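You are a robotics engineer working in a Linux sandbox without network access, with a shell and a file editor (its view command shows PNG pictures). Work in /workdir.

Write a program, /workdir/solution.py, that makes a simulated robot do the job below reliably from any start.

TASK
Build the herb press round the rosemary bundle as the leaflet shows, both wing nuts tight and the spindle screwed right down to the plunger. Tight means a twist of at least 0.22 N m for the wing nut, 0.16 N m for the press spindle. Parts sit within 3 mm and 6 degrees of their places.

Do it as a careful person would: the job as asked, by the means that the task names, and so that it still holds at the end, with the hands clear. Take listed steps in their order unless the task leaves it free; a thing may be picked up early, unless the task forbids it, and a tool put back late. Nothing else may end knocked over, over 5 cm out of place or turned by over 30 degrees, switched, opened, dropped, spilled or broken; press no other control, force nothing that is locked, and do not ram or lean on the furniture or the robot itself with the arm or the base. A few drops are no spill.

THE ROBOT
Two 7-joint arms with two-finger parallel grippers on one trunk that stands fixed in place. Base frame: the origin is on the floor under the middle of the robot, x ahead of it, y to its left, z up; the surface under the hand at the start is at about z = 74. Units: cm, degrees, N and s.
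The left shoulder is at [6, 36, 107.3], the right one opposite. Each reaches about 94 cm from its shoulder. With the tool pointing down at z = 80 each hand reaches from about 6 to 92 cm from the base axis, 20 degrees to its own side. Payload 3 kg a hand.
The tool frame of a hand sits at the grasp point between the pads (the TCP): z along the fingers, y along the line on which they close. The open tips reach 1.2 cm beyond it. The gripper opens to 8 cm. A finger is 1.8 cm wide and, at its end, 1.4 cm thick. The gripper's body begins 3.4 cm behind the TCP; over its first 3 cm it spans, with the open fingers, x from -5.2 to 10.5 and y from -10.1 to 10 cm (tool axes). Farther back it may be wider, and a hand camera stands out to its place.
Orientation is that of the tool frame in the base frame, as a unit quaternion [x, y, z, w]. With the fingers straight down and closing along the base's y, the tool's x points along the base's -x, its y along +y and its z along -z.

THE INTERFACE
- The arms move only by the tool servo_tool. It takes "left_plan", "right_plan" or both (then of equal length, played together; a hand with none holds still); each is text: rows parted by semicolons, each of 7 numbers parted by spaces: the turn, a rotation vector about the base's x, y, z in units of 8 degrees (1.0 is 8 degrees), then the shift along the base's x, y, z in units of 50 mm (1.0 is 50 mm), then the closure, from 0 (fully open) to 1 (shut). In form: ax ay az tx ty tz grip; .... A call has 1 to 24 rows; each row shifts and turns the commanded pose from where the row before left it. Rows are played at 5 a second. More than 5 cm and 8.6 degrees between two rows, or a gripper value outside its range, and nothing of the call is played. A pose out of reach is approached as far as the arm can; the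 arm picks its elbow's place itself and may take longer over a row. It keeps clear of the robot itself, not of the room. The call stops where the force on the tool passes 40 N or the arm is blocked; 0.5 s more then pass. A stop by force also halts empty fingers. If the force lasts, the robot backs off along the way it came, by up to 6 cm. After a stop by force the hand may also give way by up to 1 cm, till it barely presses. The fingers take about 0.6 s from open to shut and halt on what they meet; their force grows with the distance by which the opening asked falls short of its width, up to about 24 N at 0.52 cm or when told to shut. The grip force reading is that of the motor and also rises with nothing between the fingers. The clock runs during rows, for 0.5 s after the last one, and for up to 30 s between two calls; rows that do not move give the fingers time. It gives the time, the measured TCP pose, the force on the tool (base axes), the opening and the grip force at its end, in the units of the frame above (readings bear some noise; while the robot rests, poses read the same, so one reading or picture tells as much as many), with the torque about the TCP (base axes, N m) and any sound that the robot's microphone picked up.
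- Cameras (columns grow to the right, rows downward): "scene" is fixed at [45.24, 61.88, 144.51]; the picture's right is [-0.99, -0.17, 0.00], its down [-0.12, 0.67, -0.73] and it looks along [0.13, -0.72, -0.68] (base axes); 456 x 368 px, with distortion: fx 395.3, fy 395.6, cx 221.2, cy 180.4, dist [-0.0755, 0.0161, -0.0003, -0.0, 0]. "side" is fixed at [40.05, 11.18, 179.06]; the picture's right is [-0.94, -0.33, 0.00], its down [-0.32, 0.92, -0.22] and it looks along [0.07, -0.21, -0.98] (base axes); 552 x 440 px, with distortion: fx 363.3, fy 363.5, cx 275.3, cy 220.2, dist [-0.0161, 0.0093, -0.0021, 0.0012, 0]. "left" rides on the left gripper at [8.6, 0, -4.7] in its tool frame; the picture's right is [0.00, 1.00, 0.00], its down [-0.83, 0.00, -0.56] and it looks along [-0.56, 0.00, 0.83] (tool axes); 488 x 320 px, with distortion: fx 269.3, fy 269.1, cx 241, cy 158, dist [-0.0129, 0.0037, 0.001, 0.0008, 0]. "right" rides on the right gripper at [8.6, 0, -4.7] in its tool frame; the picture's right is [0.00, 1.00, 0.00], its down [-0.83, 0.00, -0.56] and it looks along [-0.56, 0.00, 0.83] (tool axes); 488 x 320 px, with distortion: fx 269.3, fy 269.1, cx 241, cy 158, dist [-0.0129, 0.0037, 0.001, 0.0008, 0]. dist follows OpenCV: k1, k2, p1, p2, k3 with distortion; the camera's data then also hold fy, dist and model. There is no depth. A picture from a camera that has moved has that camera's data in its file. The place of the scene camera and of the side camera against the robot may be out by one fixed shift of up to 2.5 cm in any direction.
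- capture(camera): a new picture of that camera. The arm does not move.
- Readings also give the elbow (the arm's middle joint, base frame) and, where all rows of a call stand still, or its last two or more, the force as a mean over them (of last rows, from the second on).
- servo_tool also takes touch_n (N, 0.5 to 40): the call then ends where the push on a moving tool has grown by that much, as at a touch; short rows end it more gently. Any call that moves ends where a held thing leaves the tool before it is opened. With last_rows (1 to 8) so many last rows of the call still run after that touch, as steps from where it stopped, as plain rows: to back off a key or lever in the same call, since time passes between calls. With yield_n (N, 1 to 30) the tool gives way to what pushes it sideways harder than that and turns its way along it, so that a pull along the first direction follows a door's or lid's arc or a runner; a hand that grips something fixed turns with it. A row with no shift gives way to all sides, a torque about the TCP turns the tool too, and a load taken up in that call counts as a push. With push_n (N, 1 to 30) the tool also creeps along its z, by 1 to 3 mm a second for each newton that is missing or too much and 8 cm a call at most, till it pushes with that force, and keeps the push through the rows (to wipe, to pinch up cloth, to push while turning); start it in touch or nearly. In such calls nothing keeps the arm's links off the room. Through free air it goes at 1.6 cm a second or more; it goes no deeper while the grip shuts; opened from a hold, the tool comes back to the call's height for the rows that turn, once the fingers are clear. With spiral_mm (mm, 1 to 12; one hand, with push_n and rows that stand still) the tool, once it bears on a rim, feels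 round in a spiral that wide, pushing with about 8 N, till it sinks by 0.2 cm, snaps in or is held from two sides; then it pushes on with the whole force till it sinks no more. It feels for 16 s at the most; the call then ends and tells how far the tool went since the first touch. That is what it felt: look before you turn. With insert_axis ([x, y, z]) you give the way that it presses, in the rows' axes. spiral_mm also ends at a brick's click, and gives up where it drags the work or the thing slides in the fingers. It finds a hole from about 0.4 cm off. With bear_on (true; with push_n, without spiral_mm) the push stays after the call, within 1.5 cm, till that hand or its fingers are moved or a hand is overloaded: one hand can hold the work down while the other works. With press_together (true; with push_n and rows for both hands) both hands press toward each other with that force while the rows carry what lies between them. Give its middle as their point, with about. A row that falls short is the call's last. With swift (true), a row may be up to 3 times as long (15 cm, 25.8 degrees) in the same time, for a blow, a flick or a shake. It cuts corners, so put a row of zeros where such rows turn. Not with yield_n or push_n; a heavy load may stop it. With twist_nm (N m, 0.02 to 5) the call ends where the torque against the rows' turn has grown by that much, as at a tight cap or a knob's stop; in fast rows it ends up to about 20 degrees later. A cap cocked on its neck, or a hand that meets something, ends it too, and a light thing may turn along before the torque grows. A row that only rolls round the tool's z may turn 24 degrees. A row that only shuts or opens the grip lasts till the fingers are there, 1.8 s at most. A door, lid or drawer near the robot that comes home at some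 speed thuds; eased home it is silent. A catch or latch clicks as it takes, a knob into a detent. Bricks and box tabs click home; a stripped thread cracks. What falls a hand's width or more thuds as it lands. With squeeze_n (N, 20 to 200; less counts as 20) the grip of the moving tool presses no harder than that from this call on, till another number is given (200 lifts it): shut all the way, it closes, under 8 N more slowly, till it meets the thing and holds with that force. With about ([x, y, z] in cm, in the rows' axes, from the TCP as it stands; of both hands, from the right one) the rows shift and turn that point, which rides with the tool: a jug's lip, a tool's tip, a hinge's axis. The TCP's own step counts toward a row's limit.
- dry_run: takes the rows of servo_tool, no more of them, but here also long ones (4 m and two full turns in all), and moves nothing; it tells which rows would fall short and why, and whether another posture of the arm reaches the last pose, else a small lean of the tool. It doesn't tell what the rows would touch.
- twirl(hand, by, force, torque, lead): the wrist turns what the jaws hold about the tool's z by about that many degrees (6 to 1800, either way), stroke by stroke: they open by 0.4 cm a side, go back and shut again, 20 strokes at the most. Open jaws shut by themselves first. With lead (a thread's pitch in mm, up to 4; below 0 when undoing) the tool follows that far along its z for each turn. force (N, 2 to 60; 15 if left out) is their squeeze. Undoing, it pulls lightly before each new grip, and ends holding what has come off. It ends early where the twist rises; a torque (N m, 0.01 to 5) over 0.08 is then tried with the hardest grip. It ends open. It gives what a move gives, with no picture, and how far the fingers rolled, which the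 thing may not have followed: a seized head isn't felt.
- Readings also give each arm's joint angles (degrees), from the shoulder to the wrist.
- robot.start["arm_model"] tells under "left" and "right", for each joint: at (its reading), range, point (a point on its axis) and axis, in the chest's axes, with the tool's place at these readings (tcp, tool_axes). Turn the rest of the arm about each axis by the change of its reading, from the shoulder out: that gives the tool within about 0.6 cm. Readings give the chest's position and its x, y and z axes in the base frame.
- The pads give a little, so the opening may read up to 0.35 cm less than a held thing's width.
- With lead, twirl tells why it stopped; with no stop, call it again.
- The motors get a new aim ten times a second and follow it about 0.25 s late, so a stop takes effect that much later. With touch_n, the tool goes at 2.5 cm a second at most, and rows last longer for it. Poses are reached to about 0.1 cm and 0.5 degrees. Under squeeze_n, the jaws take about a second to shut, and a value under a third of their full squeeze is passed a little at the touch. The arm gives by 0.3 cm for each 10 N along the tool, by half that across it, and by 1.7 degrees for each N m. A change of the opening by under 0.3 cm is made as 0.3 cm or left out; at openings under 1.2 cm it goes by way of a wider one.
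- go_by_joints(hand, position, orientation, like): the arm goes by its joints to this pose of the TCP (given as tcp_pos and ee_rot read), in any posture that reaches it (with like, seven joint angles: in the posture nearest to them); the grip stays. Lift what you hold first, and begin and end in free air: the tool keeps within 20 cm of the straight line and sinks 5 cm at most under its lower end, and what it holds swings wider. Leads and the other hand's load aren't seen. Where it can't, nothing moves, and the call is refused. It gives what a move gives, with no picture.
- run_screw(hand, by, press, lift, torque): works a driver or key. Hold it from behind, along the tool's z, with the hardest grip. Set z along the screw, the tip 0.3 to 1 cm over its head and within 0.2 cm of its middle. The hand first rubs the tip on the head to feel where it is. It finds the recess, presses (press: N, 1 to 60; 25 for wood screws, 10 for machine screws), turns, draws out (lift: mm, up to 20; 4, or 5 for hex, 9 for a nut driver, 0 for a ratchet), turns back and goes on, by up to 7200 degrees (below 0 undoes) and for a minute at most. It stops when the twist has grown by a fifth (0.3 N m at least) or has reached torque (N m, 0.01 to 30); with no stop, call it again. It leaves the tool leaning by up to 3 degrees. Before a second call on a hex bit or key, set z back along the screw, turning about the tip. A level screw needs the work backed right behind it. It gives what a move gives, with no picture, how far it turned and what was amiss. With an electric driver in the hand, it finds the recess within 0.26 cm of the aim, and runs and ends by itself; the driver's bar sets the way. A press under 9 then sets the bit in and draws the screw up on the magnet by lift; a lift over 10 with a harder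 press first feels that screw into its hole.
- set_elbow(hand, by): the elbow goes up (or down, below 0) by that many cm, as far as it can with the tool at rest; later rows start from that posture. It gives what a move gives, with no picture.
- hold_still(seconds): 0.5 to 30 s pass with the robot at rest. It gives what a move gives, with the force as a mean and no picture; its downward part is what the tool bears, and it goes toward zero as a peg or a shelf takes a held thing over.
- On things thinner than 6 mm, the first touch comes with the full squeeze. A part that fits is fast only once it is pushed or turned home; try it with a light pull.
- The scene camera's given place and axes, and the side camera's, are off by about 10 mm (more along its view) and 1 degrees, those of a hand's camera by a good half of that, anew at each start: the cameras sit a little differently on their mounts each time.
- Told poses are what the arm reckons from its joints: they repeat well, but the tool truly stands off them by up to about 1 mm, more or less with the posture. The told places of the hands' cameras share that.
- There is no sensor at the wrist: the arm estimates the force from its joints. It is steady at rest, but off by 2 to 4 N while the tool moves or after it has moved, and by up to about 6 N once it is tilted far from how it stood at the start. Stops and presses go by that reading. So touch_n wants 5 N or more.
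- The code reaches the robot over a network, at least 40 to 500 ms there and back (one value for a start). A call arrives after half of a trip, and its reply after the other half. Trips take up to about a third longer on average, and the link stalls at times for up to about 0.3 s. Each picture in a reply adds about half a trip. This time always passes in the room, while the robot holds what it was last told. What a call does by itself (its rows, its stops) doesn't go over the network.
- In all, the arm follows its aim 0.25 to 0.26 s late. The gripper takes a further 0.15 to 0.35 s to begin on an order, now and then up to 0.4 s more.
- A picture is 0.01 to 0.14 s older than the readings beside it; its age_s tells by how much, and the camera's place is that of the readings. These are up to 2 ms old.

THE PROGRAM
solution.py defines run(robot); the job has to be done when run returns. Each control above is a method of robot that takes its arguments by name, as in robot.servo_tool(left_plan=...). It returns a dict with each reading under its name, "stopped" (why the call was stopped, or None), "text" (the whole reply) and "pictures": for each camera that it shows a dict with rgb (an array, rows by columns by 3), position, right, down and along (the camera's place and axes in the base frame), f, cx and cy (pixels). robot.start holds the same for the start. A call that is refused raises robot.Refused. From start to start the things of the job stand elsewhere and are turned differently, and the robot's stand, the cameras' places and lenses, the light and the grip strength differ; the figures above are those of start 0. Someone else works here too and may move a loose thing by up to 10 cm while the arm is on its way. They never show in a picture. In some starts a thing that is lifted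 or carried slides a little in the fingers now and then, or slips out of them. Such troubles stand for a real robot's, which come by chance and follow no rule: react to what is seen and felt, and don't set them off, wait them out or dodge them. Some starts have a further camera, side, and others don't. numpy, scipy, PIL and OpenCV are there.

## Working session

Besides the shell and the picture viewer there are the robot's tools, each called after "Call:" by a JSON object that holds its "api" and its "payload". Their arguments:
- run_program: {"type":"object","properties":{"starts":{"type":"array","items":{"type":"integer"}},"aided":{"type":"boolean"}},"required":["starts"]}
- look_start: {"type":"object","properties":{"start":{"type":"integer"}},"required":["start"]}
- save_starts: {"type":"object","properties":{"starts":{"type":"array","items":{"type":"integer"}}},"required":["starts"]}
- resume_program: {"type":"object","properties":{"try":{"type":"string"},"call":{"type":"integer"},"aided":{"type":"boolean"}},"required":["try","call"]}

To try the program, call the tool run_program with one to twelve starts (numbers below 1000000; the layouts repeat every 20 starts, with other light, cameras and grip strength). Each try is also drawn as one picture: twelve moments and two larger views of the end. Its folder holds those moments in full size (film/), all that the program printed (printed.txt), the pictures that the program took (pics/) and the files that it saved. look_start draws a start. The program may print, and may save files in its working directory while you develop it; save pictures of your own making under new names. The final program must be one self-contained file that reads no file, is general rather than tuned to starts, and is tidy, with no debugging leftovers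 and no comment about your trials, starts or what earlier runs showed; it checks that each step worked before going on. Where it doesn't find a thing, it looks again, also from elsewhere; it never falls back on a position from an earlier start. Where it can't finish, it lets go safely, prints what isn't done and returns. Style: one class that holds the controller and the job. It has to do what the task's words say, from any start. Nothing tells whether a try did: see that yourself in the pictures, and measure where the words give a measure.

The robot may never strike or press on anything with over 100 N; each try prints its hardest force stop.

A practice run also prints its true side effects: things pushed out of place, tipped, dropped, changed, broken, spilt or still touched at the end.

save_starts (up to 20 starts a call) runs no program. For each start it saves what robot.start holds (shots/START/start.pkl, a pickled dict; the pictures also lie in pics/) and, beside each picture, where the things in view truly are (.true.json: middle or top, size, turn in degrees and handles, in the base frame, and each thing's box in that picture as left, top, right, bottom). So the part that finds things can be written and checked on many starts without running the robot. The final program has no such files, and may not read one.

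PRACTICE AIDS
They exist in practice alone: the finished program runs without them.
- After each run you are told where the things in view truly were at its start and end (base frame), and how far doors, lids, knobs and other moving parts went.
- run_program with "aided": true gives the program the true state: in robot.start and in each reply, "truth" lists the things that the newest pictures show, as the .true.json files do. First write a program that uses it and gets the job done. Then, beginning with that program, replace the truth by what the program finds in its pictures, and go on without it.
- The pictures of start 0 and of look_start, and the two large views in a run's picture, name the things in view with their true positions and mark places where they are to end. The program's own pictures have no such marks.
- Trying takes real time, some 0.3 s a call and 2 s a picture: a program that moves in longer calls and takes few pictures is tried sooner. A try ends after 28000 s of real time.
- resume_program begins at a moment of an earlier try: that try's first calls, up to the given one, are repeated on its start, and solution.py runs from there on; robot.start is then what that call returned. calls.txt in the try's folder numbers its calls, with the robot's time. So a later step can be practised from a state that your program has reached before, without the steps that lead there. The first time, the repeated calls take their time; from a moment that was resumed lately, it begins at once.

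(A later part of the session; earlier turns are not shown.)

```bash
cd /workdir && cat src/10_head.py src/20_shapes.py src/25_parts.py
```

```text
"""Builds the herb press round the rosemary bundle, in the order of its leaflet.

Lengths are in cm and angles in degrees. Poses are 4 x 4 matrices in the robot's base frame,
unless a name says that they are relative to the tool or to the press.
"""
from collections import Counter
from itertools import combinations, islice
from types import SimpleNamespace as Record

import cv2
import numpy as np
from scipy.optimize import least_squares
from scipy.spatial import cKDTree
from scipy.spatial.transform import Rotation

HANDS = ("left", "right")
X, Y, Z = np.eye(3)
inverse = np.linalg.inv


def changed(record, **changes):
    return Record(**{**vars(record), **changes})


def unit(v):
    v = np.asarray(v, float)
    return v / np.maximum(np.linalg.norm(v, axis=-1, keepdims=True), 1e-9)


def pose(at=(0, 0, 0), turn=(0, 0, 0)):
    """The pose at a point, turned by a rotation vector or a rotation matrix."""
    turn = np.asarray(turn, float)
    out = np.eye(4)
    out[:3, :3] = turn if turn.ndim == 2 else cv2.Rodrigues(np.radians(turn))[0]
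    out[:3, 3] = at
    return out


def frame(at, z, x):
    """The pose at a point with the given z axis and its x axis as near to x as can be."""
    z = unit(z)
    x = unit(x - z * np.dot(x, z))
    return pose(at, np.column_stack([x, np.cross(z, x), z]))


def apply(a, points):
    return np.asarray(points, float) @ a[:3, :3].T + a[:3, 3]


def shifted(a, by):
    return pose(a[:3, 3] + by, a[:3, :3])


def turned(a, turn, about):
    """The pose turned about a point by a rotation vector."""
    return pose(about, turn) @ pose(-np.asarray(about, float)) @ a


def turn_between(a, b):
    return Rotation.from_matrix(b[:3, :3] @ a[:3, :3].T).as_rotvec(degrees=True)


def heading(angle):
    angle = np.radians(angle)
    return np.stack([np.cos(angle), np.sin(angle), np.zeros_like(angle)], axis=-1)


def bearing(v):
    return np.degrees(np.arctan2(v[1], v[0]))


def angle_between(u, v):
    return np.degrees(np.arccos(np.clip(np.dot(unit(u), unit(v)), -1, 1)))


def wrap(angle, period=360.0):
    return (angle + period / 2) % period - period / 2


def hand_down(at, yaw=0.0):
    """The tool pointing down; at yaw 0 its camera is on the robot's side."""
    return frame(at, -Z, -heading(yaw))


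def swing_twist(tool):
    """Splits a tool's orientation into its lean from straight down and its yaw."""
    z = tool[:3, 2]
    lean = unit(np.cross(-Z, z)) * angle_between(-Z, z)
    return lean, bearing(-(pose(turn=-lean) @ tool)[:3, 0])


def loop_samples(corners, gap):
    """Evenly spread points along a closed polygon, with the direction of the polygon at each."""
    sides = np.roll(corners, -1, axis=0) - corners
    lengths = np.linalg.norm(sides, axis=1)
    ends = np.cumsum(lengths)
    count = max(int(ends[-1] / gap), 10)
    along = (np.arange(count) + 0.5) * ends[-1] / count
    k = np.searchsorted(ends, along)
    return corners[k] + sides[k] * (1 - (ends[k] - along) / lengths[k])[:, None], unit(sides[k])


def circle(radius, count=96, start=0.0):
    return radius * heading(start + np.arange(count) * 360.0 / count)[:, :2]


def rounded_box(half_x, half_y, radius):
    signs = np.repeat([[1, 1], [-1, 1], [-1, -1], [1, -1]], 6, axis=0)
    return circle(radius, 24, 7.5) + signs * [half_x - radius, half_y - radius]


def solid(colour, section, z0, z1, bore=0.0, place=None, gap=0.3):
    """A prism along z over a convex outline, or a cylinder where the section is a radius; it may be bored."""
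    place = np.eye(4) if place is None else place
    radius = section if np.isscalar(section) else 0.0
    outline = circle(radius) if radius else np.array(section, float)
    normals = unit((np.roll(outline, -1, axis=0) - outline) @ [[0, -1], [1, 0]])
    loops = [outline] + ([circle(bore)] if bore else [])
    edges = [loop_samples(np.column_stack([loop, np.full(len(loop), z)]), gap) for loop in loops for z in (z0, z1)]
    rim = loop_samples(np.column_stack([outline, np.zeros(len(outline))]), 2 * gap)[0]
    levels = np.linspace(z0, z1, 2 * int((z1 - z0) / gap / 2 + 1) + 1)[1::2]
    inner = rim.mean(axis=0) + bore * unit(rim)
    shares = np.linspace(0, 1, 2 * int(np.linalg.norm(rim - inner, axis=1).min() / gap / 2 + 1) + 1)[1::2]
    skin = [rim + Z * z for z in levels] + [inner + (rim - inner) * s + Z * z for s in shares for z in (z0, z1)]
    return Record(colour=colour, place=place, back=inverse(place), radius=radius, bore=bore, z0=z0, z1=z1, gap=gap,
                  outline=outline, normals=normals, offsets=(normals * outline).sum(axis=1), skin=apply(place, np.vstack(skin)),
                  points=apply(place, np.vstack([e[0] for e in edges])),
                  tangents=np.vstack([e[1] for e in edges]) @ place[:3, :3].T)


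def block(x0, x1, y0, y1, z0, z1):
    return solid("any", [(x0, y0), (x1, y0), (x1, y1), (x0, y1)], z0, z1, gap=1.0)


def cylinder_span(start, way, radius):
    a = np.maximum((way[:, :2] ** 2).sum(axis=1), 1e-12)
    b = (start[:, :2] * way[:, :2]).sum(axis=1)
    root = np.sqrt(np.maximum(b * b - a * ((start[:, :2] ** 2).sum(axis=1) - radius ** 2), 0))
    return (-b - root) / a, (-b + root) / a


def hidden(solids, points, eye, grow=-0.03):
    """Tells which points lie behind or inside the solids, seen from the eye."""
    out = np.zeros(len(points), bool)
    for s in solids:
        start = apply(s.back, points)
        way = apply(s.back, eye) - start
        way[np.abs(way) < 1e-9] = 1e-9
        low, high = (s.z0 - grow - start[:, 2]) / way[:, 2], (s.z1 + grow - start[:, 2]) / way[:, 2]
        enter, leave = np.maximum(np.minimum(low, high), 0), np.minimum(np.maximum(low, high), 1)
        if s.radius:
            near, far = cylinder_span(start, way, s.radius + grow)
        else:
            rate = way[:, :2] @ s.normals.T + 1e-12
            cross = (s.offsets + grow - start[:, :2] @ s.normals.T) / rate
            near, far = np.where(rate < 0, cross, -1).max(axis=1), np.where(rate > 0, cross, 2).min(axis=1)
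        enter, leave = np.maximum(enter, near), np.minimum(leave, far)
        inside = leave - enter
        if s.bore:
            near, far = cylinder_span(start, way, max(s.bore - grow, 0))
            inside -= np.maximum(np.minimum(leave, far) - np.maximum(enter, near), 0)
        out |= inside > 1e-4
    return out


def contour(solids, eye):
    """The edges and outlines of solids that the eye can see: points and their tangents."""
    points, tangents = [s.points for s in solids], [s.tangents for s in solids]
    for s in solids:
        if s.z1 - s.z0 > 2.5 * s.gap:
            levels = np.arange(s.z0 + s.gap / 2, s.z1, s.gap)
            facing = s.normals @ apply(s.back, eye)[:2] > s.offsets
            for foot in s.outline[facing != np.roll(facing, 1)]:
                points.append(apply(s.place, [*foot, 0] + np.outer(levels, Z)))
                tangents.append(np.tile(s.place[:3, 2], (len(levels), 1)))
    points, tangents = np.vstack(points), np.vstack(tangents)
    seen = ~hidden(solids, points, eye)
    return points[seen], tangents[seen]


def project(view, points):
    """Pixels and depths of points of the base frame."""
    local = (points - view.eye[:3, 3]) @ view.eye[:3, :3]
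    depth = local[..., 2]
    x, y = (np.clip(local[..., k] / np.maximum(depth, 1e-3), -1.6, 1.6) for k in (0, 1))
    k1, k2, p1, p2, k3 = view.dist
    r2 = x * x + y * y
    gain = 1 + r2 * (k1 + r2 * (k2 + r2 * k3))
    u = x * gain + 2 * p1 * x * y + p2 * (r2 + 2 * x * x)
    v = y * gain + 2 * p2 * x * y + p1 * (r2 + 2 * y * y)
    return np.stack([u, v], axis=-1) * view.focal + view.centre, depth


def sample(image, pixels):
    """The image's values at an array of pixels, which has two leading dimensions."""
    return cv2.remap(image, pixels.astype(np.float32), None, cv2.INTER_LINEAR, borderMode=cv2.BORDER_REPLICATE)


def wing(turn):
    outline = [(0.7, 0.12), (1.41, 0.39), (2.0, 1.4), (1.76, 2.18), (1.13, 2.1), (0.7, 1.05)]
    return solid("glinting", outline, -0.18, 0.18, place=pose(turn=Z * turn) @ pose(turn=X * 90), gap=0.15)


def pair(colour, radius, z0, z1, gap):
    return [solid(colour, radius, z0, z1, place=pose(X * x), gap=gap) for x in (-ROD_SPREAD, ROD_SPREAD)]


TABLE = 74.0
BOARD = 0.8
ROD_SPREAD = 7.8
SHAPES = {
    "base": [solid("teal", rounded_box(10, 6.4, 1.5), 0, 1.5, gap=0.5), solid("teal", 5.85, 1.5, 2.1, 5.2, gap=0.5),
             *pair("steel", 0.38, 1.5, 14.9, 0.4)],
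    "pan": [solid("steel", 5.1, 0, 3.2, 4.8, gap=0.4), solid("steel", 4.8, 0, 0.4, gap=0.6), solid("steel", 0.4, 0.4, 1.4)],
    "disc": [solid("white", 3.0, 0, 2.1, 2.55), solid("white", 2.55, 0, 1.2, 0.43)],
    "tube": [solid("steel", 2.5, 0, 6, 2.2)],
    "bundle": [solid("green", 2.02, 0.5, 4.5), solid("green", 1.57, 0, 5)],
    "plunger": [solid("red", 2.15, 0, 0.8), solid("red", 0.9, 0.8, 3.4)],
    "sleeve": [solid("black", 0.95, 0, 11, 0.45)],
    "crossbar": [solid("brown", rounded_box(9.5, 1.6, 0.55), 0, 1.4, 0.6), solid("brass", 1.3, 1.4, 1.8, 0.72, gap=0.2),
                 *pair("black", 0.43, 1.35, 1.4, 0.2)],
    "nut": [solid("glinting", 0.82, 0, 1.2, 0.38, gap=0.15), wing(0), wing(180)],
    "spindle": [solid("glinting", 0.46, 0, 6.65, gap=0.2), solid("black", circle(2.3, 6, 30), 6.65, 8.2, gap=0.2)],
    "left board": [solid("wood", rounded_box(13.5, 15.5, 0.05), 0, 0.8, gap=1.0)],
    "right board": [solid("wood", rounded_box(13.5, 15.5, 0.05), 0, 0.8, gap=1.0),
                    solid("wood", rounded_box(1.8, 1.8, 0.05), 0.8, 4.3, 0.6, pose([8, 3, 0]), gap=0.8),
                    *[solid("wood", 0.35, 0.8, 3.0, place=pose([x, 7, 0]), gap=1.0) for x in (-9, -2)]],
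}
COLOURS = {
    "teal": [(-0.39, -0.05, -0.7), (0.17, 0.17, 0.7)],
    "wood": [(0.2, 0.34, -0.4), (0.08, 0.13, 0.45)],
    "green": [(0.06, 0.33, -0.56), (0.07, 0.14, 0.5)],
    "red": [(0.9, 0.16, -0.9), (0.33, 0.3, 0.7)],
    "brown": [(0.3, 0.3, -1.15), (0.12, 0.2, 0.35)],
    "brass": [(0.23, 0.68, -0.74), (0.12, 0.18, 0.55)],
    "black": [(0.04, 0.05, -1.45), (0.14, 0.2, 0.5)],
    "steel": [(0.02, 0.04, -0.35), (0.1, 0.16, 0.8)],
    "white": [(0.0, 0.03, -0.1), (0.08, 0.13, 0.55)],
}
```

```bash
cd /workdir && cat src/38_plan.py src/35_search.py
```

```text
SIDE = {"left": 1, "right": -1}
SHOULDER = {hand: np.array([6, 36 * side, 107.3]) for hand, side in SIDE.items()}
REACH, ROLL = 70.3, 140
HAND_BOXES = np.array([[(-2.1, -10.2, -10.3), (2.1, 10.2, -3.4)], [(-5.2, -1.8, -8.3), (-2.1, 1.8, -4.5)],
                       [(2.1, -1.6, -10.3), (11, 1.6, -4.5)], [(-4.4, -4.4, -16), (4.4, 4.4, -10.3)],
                       [(-6, -6, -27), (6, 6, -16)]])
BOX_CORNERS = grid((0, 0, 0), (1, 1, 1), 1)


def wrist_roll(hand, tool):
    """About how far the last joint stands from the middle of its range, and the yaw that belongs to this reading."""
    lean, yaw = swing_twist(tool)
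    azimuth = bearing(tool[:3, 3] - SHOULDER[hand])
    middle = azimuth - 45 * SIDE[hand] - 0.7 * lean @ heading(azimuth)
    return wrap(yaw - middle), middle + wrap(yaw - middle)


def stretch(hand, tool):
    """About how far the wrist is from the shoulder."""
    forearm = unit(heading(bearing(tool[:3, 3] - SHOULDER[hand])) - 0.7 * Z)
    axis = tool[:3, 2]
    return np.linalg.norm(tool[:3, 3] - 20.7 * axis - 8.8 * unit(forearm - axis * (forearm @ axis)) - SHOULDER[hand])


def leg(hand, start, goal, step=4.5, turn=8.0, count=1):
    """The poses from a start to a goal, in even steps, that keep the wrist's roll within its range."""
    ends = np.array([[*tool[:3, 3], *swing_twist(tool)[0], wrist_roll(hand, tool)[1]] for tool in (start, goal)])
    change = ends[1] - ends[0]
    count = max(count, np.linalg.norm(change[:3]) / step, (np.linalg.norm(change[3:6]) + abs(change[6])) / turn)
    return [pose(v[:3], v[3:6]) @ hand_down((0, 0, 0), v[6]) for v in np.linspace(*ends, int(np.ceil(count)) + 1)[1:]]


def plan_text(poses, closure):
    """The rows that lead from each pose to the next."""
    rows = [[*turn_between(a, b) / 8, *(b[:3, 3] - a[:3, 3]) / 5, closure] for a, b in zip(poses, poses[1:])]
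    return ";".join(" ".join(f"{value:.5f}" for value in row) for row in rows)


def camera_pose(eye, target, right=None):
    """The tool's pose with its camera at a point and looking at another."""
    along = unit(np.subtract(target, eye))
    return frame(eye, along, np.cross(Z, along) if right is None else right) @ inverse(CAMERA)


def way_out(tool):
    """The direction in which fingers slide off what they held: upward, or backward if the tool lies flat."""
    across = tool[:3, 1]
    return unit(Z - across * across[2]) if tool[2, 2] < -0.5 else unit(0.1 * Z - tool[:3, 2])


def gaps(boxes, at, scene):
    """How near boxes at a pose come to each thing of a scene, and last to the ground."""
    corners = apply(at, (boxes[:, :1] + BOX_CORNERS * (boxes[:, 1:] - boxes[:, :1])).reshape(-1, 3))
    near = ((scene.points > corners.min(axis=0) - 3) & (scene.points < corners.max(axis=0) + 3)).all(axis=1)
    beyond = np.abs(apply(inverse(at), scene.points[near])[:, None] - boxes.mean(axis=1)) - (boxes[:, 1] - boxes[:, 0]) / 2
    out = np.full(scene.owners[-1] + 1, 3.0)
    np.minimum.at(out, scene.owners[near], np.linalg.norm(np.maximum(beyond, 0), axis=2).min(axis=1))
    return np.append(out, (corners[:, 2] - ground(corners, scene.floors)).min())


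def pose_cost(hand, tool, opening, scene):
    """How awkward a pose is for a hand, and the way out of it; infinite where it is out of reach or touches."""
    roll, reach = wrist_roll(hand, tool)[0], max(stretch(hand, shifted(tool, 7 * k * way_out(tool))) for k in (0, 1))
    if abs(roll) > ROLL or reach > REACH or tool[2, 2] > 0.1:
        return np.inf
    cost = 0.5 * (roll / ROLL) ** 4 + max(reach - 66, 0) ** 2 / 40
    for boxes, least, ample in ((HAND_BOXES, 0.4, 2.5), (finger_boxes(opening), 0.02, 0.9)):
        gap = gaps(boxes, tool, scene)
        if gap.min() > least:
            shifts = [out * way_out(tool) + up * Z for out, up in ((1.2, 0), (2.5, 0), (5, 0), (7, 2.5), (7, 7), (7, 11))]
            gap = np.min([gap] + [gaps(boxes, shifted(tool, shift), scene) for shift in shifts], axis=0)
        if gap.min() <= least:
            return np.inf
        cost += (ample * np.maximum(1 - gap[:-1] / ample, 0) ** 2 + 4 * np.maximum(least + 0.33 - gap[:-1], 0)).sum()
    return cost


def grips(at, opening, widths, leans, yaws=range(0, 360, 15), cost=0.0, nudge=np.eye(4), low=False, rough=False):
    """Ways to take a part: the tool at a point of it, leaning about the line of closing, at any of the yaws about its axis.

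    A low grip is made with the fingertips at the ground; after a rough one the part has to be put down and taken anew.
    """
    return [Record(tool=pose(at, Y * lean) @ hand_down((0, 0, 0)) @ nudge, opening=opening, widths=widths, yaws=yaws,
                   lean=lean, cost=cost + abs(lean) / 50, low=low, rough=rough) for lean in leans]


def grip_frame(part):
    """The part's pose; if it lies, it is rolled about its axis till its y axis is level."""
    axis = part.pose[:3, 2]
    return part.pose if axis[2] > 0.7 else frame(part.pose[:3, 3], axis, Z)


def grip_pose(part, grip, yaw, floors):
    """The tool's pose for a grip; for a low grip the fingertips are brought down to the ground."""
    tool = grip_frame(part) @ pose(turn=Z * yaw) @ grip.tool
    if grip.low:
        tips = apply(tool, [(x, y * (grip.opening / 2 + 1.42), 1.2) for x in (-0.9, 0.9) for y in (-1, 1)])
        tool = shifted(tool, Z * min(0.03 - (tips[:, 2] - ground(tips, floors)).min(), 1.1))
    return tool


BOTH_WAYS = (0, 180)
SLIGHT = (0, 12, -12, 24, -24)
STEEP = (40, -40, 55, -55, 70, -70, 90, -90)
RAISING_GRIPS = {"nut": grips((0, 0, 1.4), 5.6, (1.3, 4.2), (70,), (0,), low=True)[0],
                 "spindle": grips((0, 0, 4.6), 3.6, (0.7, 1.25), (75,), (0,), nudge=pose(-Z * 0.5))[0]}
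GRIPS = {
    "base": [grip for flip in BOTH_WAYS for grip in
             grips((0, 5.5, 2.87), 2.0, (0.4, 1.0), SLIGHT, [*range(-30, 31, 15), *range(150, 211, 15)], nudge=pose(turn=Z * flip))],
    "pan": [grip for flip in BOTH_WAYS for grip in grips((0, 4.95, 2.2), 2.6, (0.12, 0.8), SLIGHT, nudge=pose(turn=Z * flip))],
    "disc": grips((0, 0, 2.2), 7.8, (5.5, 6.2), SLIGHT[:3]) + grips((0, 0, 2.6), 7.8, (5.5, 6.2), SLIGHT[1:], cost=0.3),
    "tube": grips((0, 0, 4.6), 7.6, (4.5, 5.2), SLIGHT + STEEP),
    "bundle": grips((0, 0, 3.9), 6.8, (3.5, 4.3), SLIGHT + STEEP),
    "plunger": grips((0, 0, 2.6), 4.8, (1.4, 2.0), SLIGHT) + grips((0, 0, 2.7), 4.0, (1.4, 2.0), STEEP),
    "sleeve": grips((0, 0, 9.2), 4.6, (1.5, 2.1), SLIGHT) + grips((0, 0, 8), 4.6, (1.5, 2.1), (90, -90), low=True),
    "crossbar": grips((0, 0, 1.4), 6.0, (2.9, 3.4), SLIGHT[:3], BOTH_WAYS)
    + grips((0, 0, 1.8), 4.4, (2.9, 3.4), SLIGHT[:3], BOTH_WAYS, cost=1)
    + [grip for roll in (15, -15, 30, -30) for grip in
       grips((0, 0, 1.0), 5.0, (1.2, 3.8), SLIGHT[:3], BOTH_WAYS, 2 + abs(roll) / 30, pose(turn=X * roll), low=True, rough=True)],
    "nut": grips((0, 0, 1.55), 4.0, (1.3, 1.85), (0,), BOTH_WAYS)
    + [RAISING_GRIPS["nut"]] + grips((0, 0, 1.4), 5.6, (1.3, 4.2), (90, -90, 106, -106, 123, -123), BOTH_WAYS, low=True)
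    + [grip for skew in (0, -20, 20, -45, 45, -70, 70, -90, 90) for aside in (0, -0.5, 0.5) for grip in
       grips((0, 0, 1.2), 5.2 - abs(skew) / 75, (0.2, 4.2), (90, -90, 123, -123), BOTH_WAYS, 2 + abs(skew) / 40 + abs(aside),
             pose(X * aside, Z * skew), low=True, rough=True)],
    "spindle": grips((0, 0, 7.6), 6.6, (3.7, 4.7), (0,), range(0, 360, 60))
    + [grip for height in (4.6, 3.6, 2.6) for opening in (3.6, 2.2) for back in (0, 0.5) for side in (1, -1) for grip in
       grips((0, 0, height), opening, (0.7, 1.25), (75 * side, 90 * side), (90 - 90 * side,),
             (4.6 - height) / 4 + (3.6 - opening) / 5 + back, pose(-Z * back), rough=side < 0)]
    + grips((0, 0, 7.4), 6.0, (3.7, 4.7), (90, -90, 75, -75), BOTH_WAYS, 2, pose(-Z * 0.3), rough=True)
    + [grip for skew in (-90, 90) for grip in
       grips((0, 0, 7.4), 3.0, (1.2, 2.0), (90, -90), BOTH_WAYS, 2, pose(-Z * 1.9, Z * skew), rough=True)]
    + grips((0, 0, 1.0), 2.4, (0.7, 1.25), (75, -75), BOTH_WAYS, 3, low=True, rough=True),
}


def place(mate, at, entry=0.0, drop=0.0, opening=None, yaws=range(0, 360, 15), snug=True, stance=np.eye(4), thread=None):
    """A place on another part. The first touch may come `entry` above it, and the part is let go `drop` above it."""
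    return Record(mate=mate, offset=pose(at), entry=entry, drop=drop, opening=opening, yaws=yaws, snug=snug, stance=stance,
                  thread=thread)


def goal_pose(target, yaw=0.0, above=0.0):
    return target.mate.pose @ target.offset @ pose(Z * above, Z * yaw) @ target.stance


NUT_THREAD = Record(pitch=0.14, depth=0.8, flats=180, opening=5.2, torque=0.22)
SPINDLE_THREAD = Record(pitch=0.5, depth=2.5, flats=60, opening=5.8, torque=0.16)
ORDER = ("pan", "disc", "tube", "bundle", "plunger", "sleeve", "sleeve", "crossbar", "nut", "nut", "spindle")
TAPS = 0.15 * np.array([0 * X, X, -X, Y, -Y])
PARKED = {hand: hand_down([45, 48 * side, 104]) for hand, side in SIDE.items()}
WORK_AREA = ((38, -62), (92, 58))
SURVEY = [((44, 26, 112), (64, 28), None), ((58, 50, 108), (66, 28), None), ((72, 44, 113), (74, 36), -Y),
          ((76, 22, 113), (74, 16), -Y), ((66, 22, 104), (68, -2), None), ((44, 16, 108), (64, 0), None),
          ((56, 8, 108), (70, 30), None)]
SURVEY_ORDER = {"left": (0, 1, 2, 3, 4, 5, 6), "right": (6, 5, 4, 1, 2, 3, 0)}


def describe(view, white):
    """Adds to a view its maps: of what the fingers leave free, of the edges' directions and of the likeness to each colour."""
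    height, width = view.image.shape[:2]
    pixels = np.mgrid[:width:4, :height:4].T
    ways = apply(CAMERA, 30 * rays(view, pixels.reshape(-1, 2)))
    free = ~hidden(view.fingers, ways, CAMERA[:3, 3], grow=0.3).reshape(pixels.shape[:2])
    view.free = np.pad(np.kron(free, np.ones((4, 4)))[2:height - 2, 2:width - 2], 2).astype(np.float32)
    dx, dy = (cv2.Sobel(view.image, -1, *order, scale=0.125) / (view.image + 25) for order in ((1, 0), (0, 1)))
    xx, yy, xy = (dx * dx).sum(axis=2), (dy * dy).sum(axis=2), (dx * dy).sum(axis=2)
    field = np.dstack([xx - yy, 2 * xy, xx + yy]) * (view.free / (xx + yy + 0.04 ** 2))[..., None]
    view.fields = [cv2.GaussianBlur(field[..., :2], (0, 0), blur)[::2, ::2].copy() for blur in (2.5, 7)]
    shades, wide = tints(view.image, white), cv2.GaussianBlur(field, (0, 0), 4)
    likeness = {name: np.exp(-0.5 * (((shades - np.float32(mean)) / np.float32(spread)) ** 2).sum(axis=2))
                for name, (mean, spread) in COLOURS.items()}
    busy = np.clip((wide[..., 2] - np.hypot(wide[..., 0], wide[..., 1])) / 0.15, 0, 1)
    likeness["glinting"] = busy * (0.3 + 0.7 * likeness["steel"])
    view.likeness = {name: np.uint8(255 * like + 0.5) for name, like in likeness.items()}


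def without(view, parts):
    """A copy of a view in whose maps the known parts are blanked out, but for the flat ones that others may lie on."""
    free = np.ones(view.image.shape[:2], np.float32)
    for part in parts:
        for s in part.solids[2 if part.kind == "base" else 1 if part.kind in FLOORS else 0:]:
            pixels, depth = project(view, apply(part.pose, s.points))
            if depth.min() > 3:
                cv2.fillConvexPoly(free, cv2.convexHull(pixels.round().astype(np.int32)), 0)
    return changed(view, free=view.free * cv2.erode(free, np.ones((5, 5))))


def thinned(count, most):
    return np.unique((np.arange(most) * 0.618034 % 1 * count).astype(int))[:count]


def look_scores(part, turn, spots, views, coarse=False):
    """How well the part, so turned and with its middle at each of the spots, meets the pictures' edges and colours."""
    edges, colours = np.zeros((2, len(spots), 2))
    skins = [(s.colour, s.skin[thinned(len(s.skin), 1 + 30 // len(part.solids))]) for s in part.solids]
    tiles = np.unique(np.floor((spots[:, :2] - spots[:, :2].min(axis=0)) / 14) @ [100, 1], return_inverse=True)[1]
    for tile in range(tiles.max() + 1):
        chosen = np.nonzero(tiles == tile)[0]
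        middle = spots[chosen].mean(axis=0)
        at, shifts = pose(middle - turn @ part.middle, turn), (spots[chosen] - middle)[:, None]
        for view in views:
            pixel, depth = project(view, middle)
            margin = view.focal[0] * (part.radius + np.abs(shifts).max()) / max(depth, 1)
            if not 3 < depth < 62 or (np.abs(pixel - view.centre) > view.centre + margin).any():
                continue
            points, tangents = contour(part.solids, apply(inverse(at), view.eye[:3, 3]))
            if not len(points):
                continue
            some = thinned(len(points), 64)
            world = apply(at, points[some])
            du, dv = unit(project(view, world + 0.02 * tangents[some] @ turn.T)[0] - project(view, world)[0]).T
            pixels = project(view, world + shifts)[0]
            field, free = sample(view.fields[1 if coarse or depth < 14 else 0], pixels / 2), sample(view.free, pixels)
            met = field[..., 0] * (dv * dv - du * du) - field[..., 1] * 2 * du * dv
            edges[chosen] += np.mean([free * met, free], axis=2).T
            for colour, skin in skins:
                pixels = project(view, apply(at, skin) + shifts)[0]
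                free = sample(view.free, pixels)
                colours[chosen] += np.mean([free * sample(view.likeness[colour], pixels) / 255, free], axis=2).T / len(skins)
    least = np.clip(0.6 * len(views), 0.6, 1.8)
    return edges[:, 0] / np.maximum(edges[:, 1], least), colours[:, 0] / np.maximum(colours[:, 1], least)


def ground(places, floors):
    """The height of the table, or of a flat thing on it, at each place."""
    height = np.full(places.shape[:-1], TABLE)
    for floor in floors:
        plate, local = floor.solids[0], (places[..., :2] - floor.pose[:2, 3]) @ floor.pose[:2, :2]
        height[(np.abs(local) < plate.outline.max(axis=0)).all(axis=-1)] = TABLE + plate.z1
    return height


def resting(part, turn, places, floors):
    """Where the middle of a part, so turned, comes to rest at each place."""
    points = (part.cloud - part.middle) @ turn.T
    points = points[points[:, 2] < points[:, 2].min() + 1.7]
    points = np.vstack([points[thinned(len(points), 80)], points[points[:, 2].argmin()]])
    return np.column_stack([places, (ground(places[:, None] + points[:, :2], floors) - points[:, 2]).max(axis=1)])


def grid(low, high, step):
    """Points that fill a box of any dimension."""
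    return np.mgrid[tuple(slice(a, b + 1e-6, step) for a, b in zip(low, high))].reshape(len(low), -1).T


def rate(part, views, slack, others, **how):
    """Fits a part to the views and gives it a score, near 1 where its edges and colours are all there."""
    share = fit_pose(part, views, slack, others, **how)
    colour = look_scores(part, part.pose[:3, :3], centre(part)[None], views)[1][0]
    part.score = share / FULL_SHARE * min(1, colour / 0.3)
    return part.score


def best_fit(part, choices, views, others, slack=(1, 1, 0.4, 10, 10, 10), count=4, **how):
    """A copy of the part at the best of many poses, given as pairs of an orientation and spots for its middle."""
    options = []
    for turn, spots in choices:
        edges, colours = look_scores(part, turn, spots, views)
        merit = edges * (colours + 0.2)
        options.append((merit.max(), pose(spots[merit.argmax()] - turn @ part.middle, turn)))
    trials = [changed(part, pose=at) for _, at in sorted(options, key=lambda option: -option[0])[:count]]
    for keep in (1 + count // 5, 1):
        trials = sorted(trials, key=lambda trial: -rate(trial, views, slack, others, **how))[:keep]
    return trials[0]


def search(kind, views, area, others, tries=8):
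    """The likeliest poses of a kind of part that rests within an area, as parts with a score, the best first."""
    part, stances, found = make_part(kind, np.eye(4)), STANCES[kind], []
    floors = [other for other in others if other.kind in FLOORS and kind not in FLOORS]
    blanked = [without(view, others) for view in views]
    large = part.radius > 8
    places = grid(*area, 1.5 if large else 0.8)
    rough = np.zeros(len(places))
    for turn in stances.rough:
        edges, colours = look_scores(part, turn, resting(part, turn, places, floors), blanked, large)
        rough = np.maximum(rough, (np.maximum(edges, 0) + stances.lenience) * colours)
    while not found or (len(found) < tries and rough.max() > 0 and found[-1].score <= SURE):
        place = places[rough.argmax()]
        rough[np.linalg.norm(places - place, axis=1) < 2.5] = 0
        near = grid(place - 2.4, place + 2.4, 0.6) if part.radius > 4 else grid(place - 1.2, place + 1.2, 0.4)
        nearest = np.argsort([np.linalg.norm(view.eye[:3, 3] - [*place, TABLE]) for view in views])
        seeing = [k for k in nearest if in_sight(views[k], np.array([[*place, TABLE + 2]]))[0]][:6]
        choices = [(turn, resting(part, turn, near, floors)) for turn in stances.all]
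        found.append(best_fit(part, choices, [blanked[k] for k in seeing], others))
        found[-1].views = [views[k] for k in seeing]
    return sorted(found, key=lambda trial: -trial.score)


def right_way_round(board, views):
    """The pose of a board, turned by half a turn if its stand is seen better that way."""
    poses = [board.pose @ pose(turn=Z * flip) for flip in (0, 180)]
    return max(poses, key=lambda at: fit_pose(make_part("stand", at, board.solids[1:2]), views, (0.2, 0.2, 0.1, 1, 1, 2)))


def slid(part, view, slides):
    """A copy of a held part, moved down the pads by the one of the slides that the picture shows best."""
    down, trials = -unit(Z - view.tool[:3, 1] * view.tool[2, 1]), []
    for by in slides:
        trial = changed(part, pose=shifted(part.pose, down * by))
        trial.score = fit_pose(trial, [view], (0.05, 0.05, 0.12, 0.2, 0.3, 1.5), (), view.tool, (2, 1.5, 1)) / FULL_SHARE
        points, tangents = visible_edges(view, trial, ())
        if len(points):
            match = match_edges(view, trial.pose, points, tangents, 1)
            across = np.abs(unit(match.pull) @ down)
            trials.append((trial, (match.met - 0.3) @ across, across.sum(), 0.04 * by if by > 0 else -0.15 * by))
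    most = max([5] + [count for _, _, count, _ in trials])
    return max(trials, key=lambda t: 0.5 * t[0].score + t[1] / most - t[3], default=[changed(part, score=0)])[0]


def swung(part, view, anyhow):
    """A copy of a held part at the best of the poses to which it may have swung, or tumbled anyhow, between the pads."""
    tool, held = view.tool, inverse(view.tool) @ part.pose
    swings = [pose(turn=[0, y, z]) for y in range(-48, 49, 8) for z in ((0, -20, 20, -40, 40) if anyhow else (0,))]
    rolls = [pose(turn=Z * roll) for roll in (range(0, 180, 20) if anyhow else (0,))]
    slides = grid((-1.5, 0, -0.9), (1.5, 0, 1.5), 0.3) @ tool[:3, :3].T
    poses = [tool @ swing @ held @ roll for swing in swings for roll in rolls]
    return best_fit(part, [(at[:3, :3], apply(at, part.middle) + slides) for at in poses], [view], (), LOOSE[anyhow], 6, axes=tool)


def find_leaflet(cloud, behind):
    """Points on the face of the leaflet, which stands behind some x and leans back, from the points seen in space."""
    cloud = cloud[(cloud[:, 2] > TABLE + 2) & (cloud[:, 0] > behind)]
    cloud = cloud[thinned(len(cloud), 600)]
    votes = [(0, 0.0, behind + 8, [-60, 60])]
    for yaw in range(-30, 31):
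        depth = cloud @ heading(yaw) - (cloud[:, 2] - TABLE) * LEAFLET.slope
        close = np.abs(depth - depth[:, None]) < 0.5
        if len(cloud) and close.sum(axis=1).max() > 8:
            k = close.sum(axis=1).argmax()
            low, high = np.percentile(cloud[close[k]] @ heading(yaw + 90), [4, 96])
            votes.append((close[k].sum(), yaw, depth[k], [min(low, high - LEAFLET.width), max(high, low + LEAFLET.width)]))
    _, yaw, depth, (low, high) = max(votes)
    across, up = grid((low, 0), (high, LEAFLET.height), 1.3).T
    return apply(pose(TABLE * Z, Z * yaw), np.column_stack([depth - 0.7 + up * LEAFLET.slope, across, up]))


def spun(step, span=360, tilts=(0,), rolls=(0,)):
    """Orientations: rolled about the part's own axis, tilted about its x axis and then turned about the upright."""
    return [(pose(turn=Z * yaw) @ pose(turn=X * tilt) @ pose(turn=Z * roll))[:3, :3]
            for yaw in np.arange(0, span, step) for tilt in tilts for roll in rolls]


def round_stances(*fallen, span=360):
    upright = [np.eye(3)]
    return Record(rough=upright + spun(span / 6, span, fallen), lenience=0.05,
                  all=upright + spun(45, tilts=[14]) + spun(12, span, fallen))


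FULL_SHARE = 0.7
SURE, FAIR, LIKELY = 0.8, 0.66, 0.45
LOOSE = {False: (0.25, 0.05, 0.25, 1.5, 6, 1.5), True: (0.3, 0.15, 0.3, 10, 10, 10)}
FLOORS = ("left board", "right board", "base")
LEAFLET = Record(width=42, height=26.5, slope=0.364)
STANCES = {
    "left board": Record(rough=spun(8, 180), all=spun(3, 180), lenience=0.02),
    "right board": Record(rough=spun(8, 180), all=spun(3, 360), lenience=0.02),
    "base": Record(rough=spun(20, 180), all=spun(6, 180), lenience=0.1),
    "pan": round_stances(),
    "disc": round_stances(),
    "tube": round_stances(90, span=180),
    "bundle": round_stances(90, span=180),
    "plunger": round_stances(116),
    "sleeve": round_stances(90, span=180),
    "crossbar": Record(rough=spun(15, 180), all=spun(6, 180, tilts=[-90, -20, 0, 20, 90]), lenience=0.1),
    "nut": Record(rough=spun(90, tilts=[90]), lenience=0.3,
                  all=spun(20, 180) + spun(20, tilts=[90], rolls=[-54, -18, 0, 18, 54]) + spun(20, tilts=[123])),
    "spindle": Record(rough=spun(30, tilts=[75]), all=spun(15, 60) + spun(12, tilts=[70, 79], rolls=[-20, 0, 20]), lenience=0.1),
}
```

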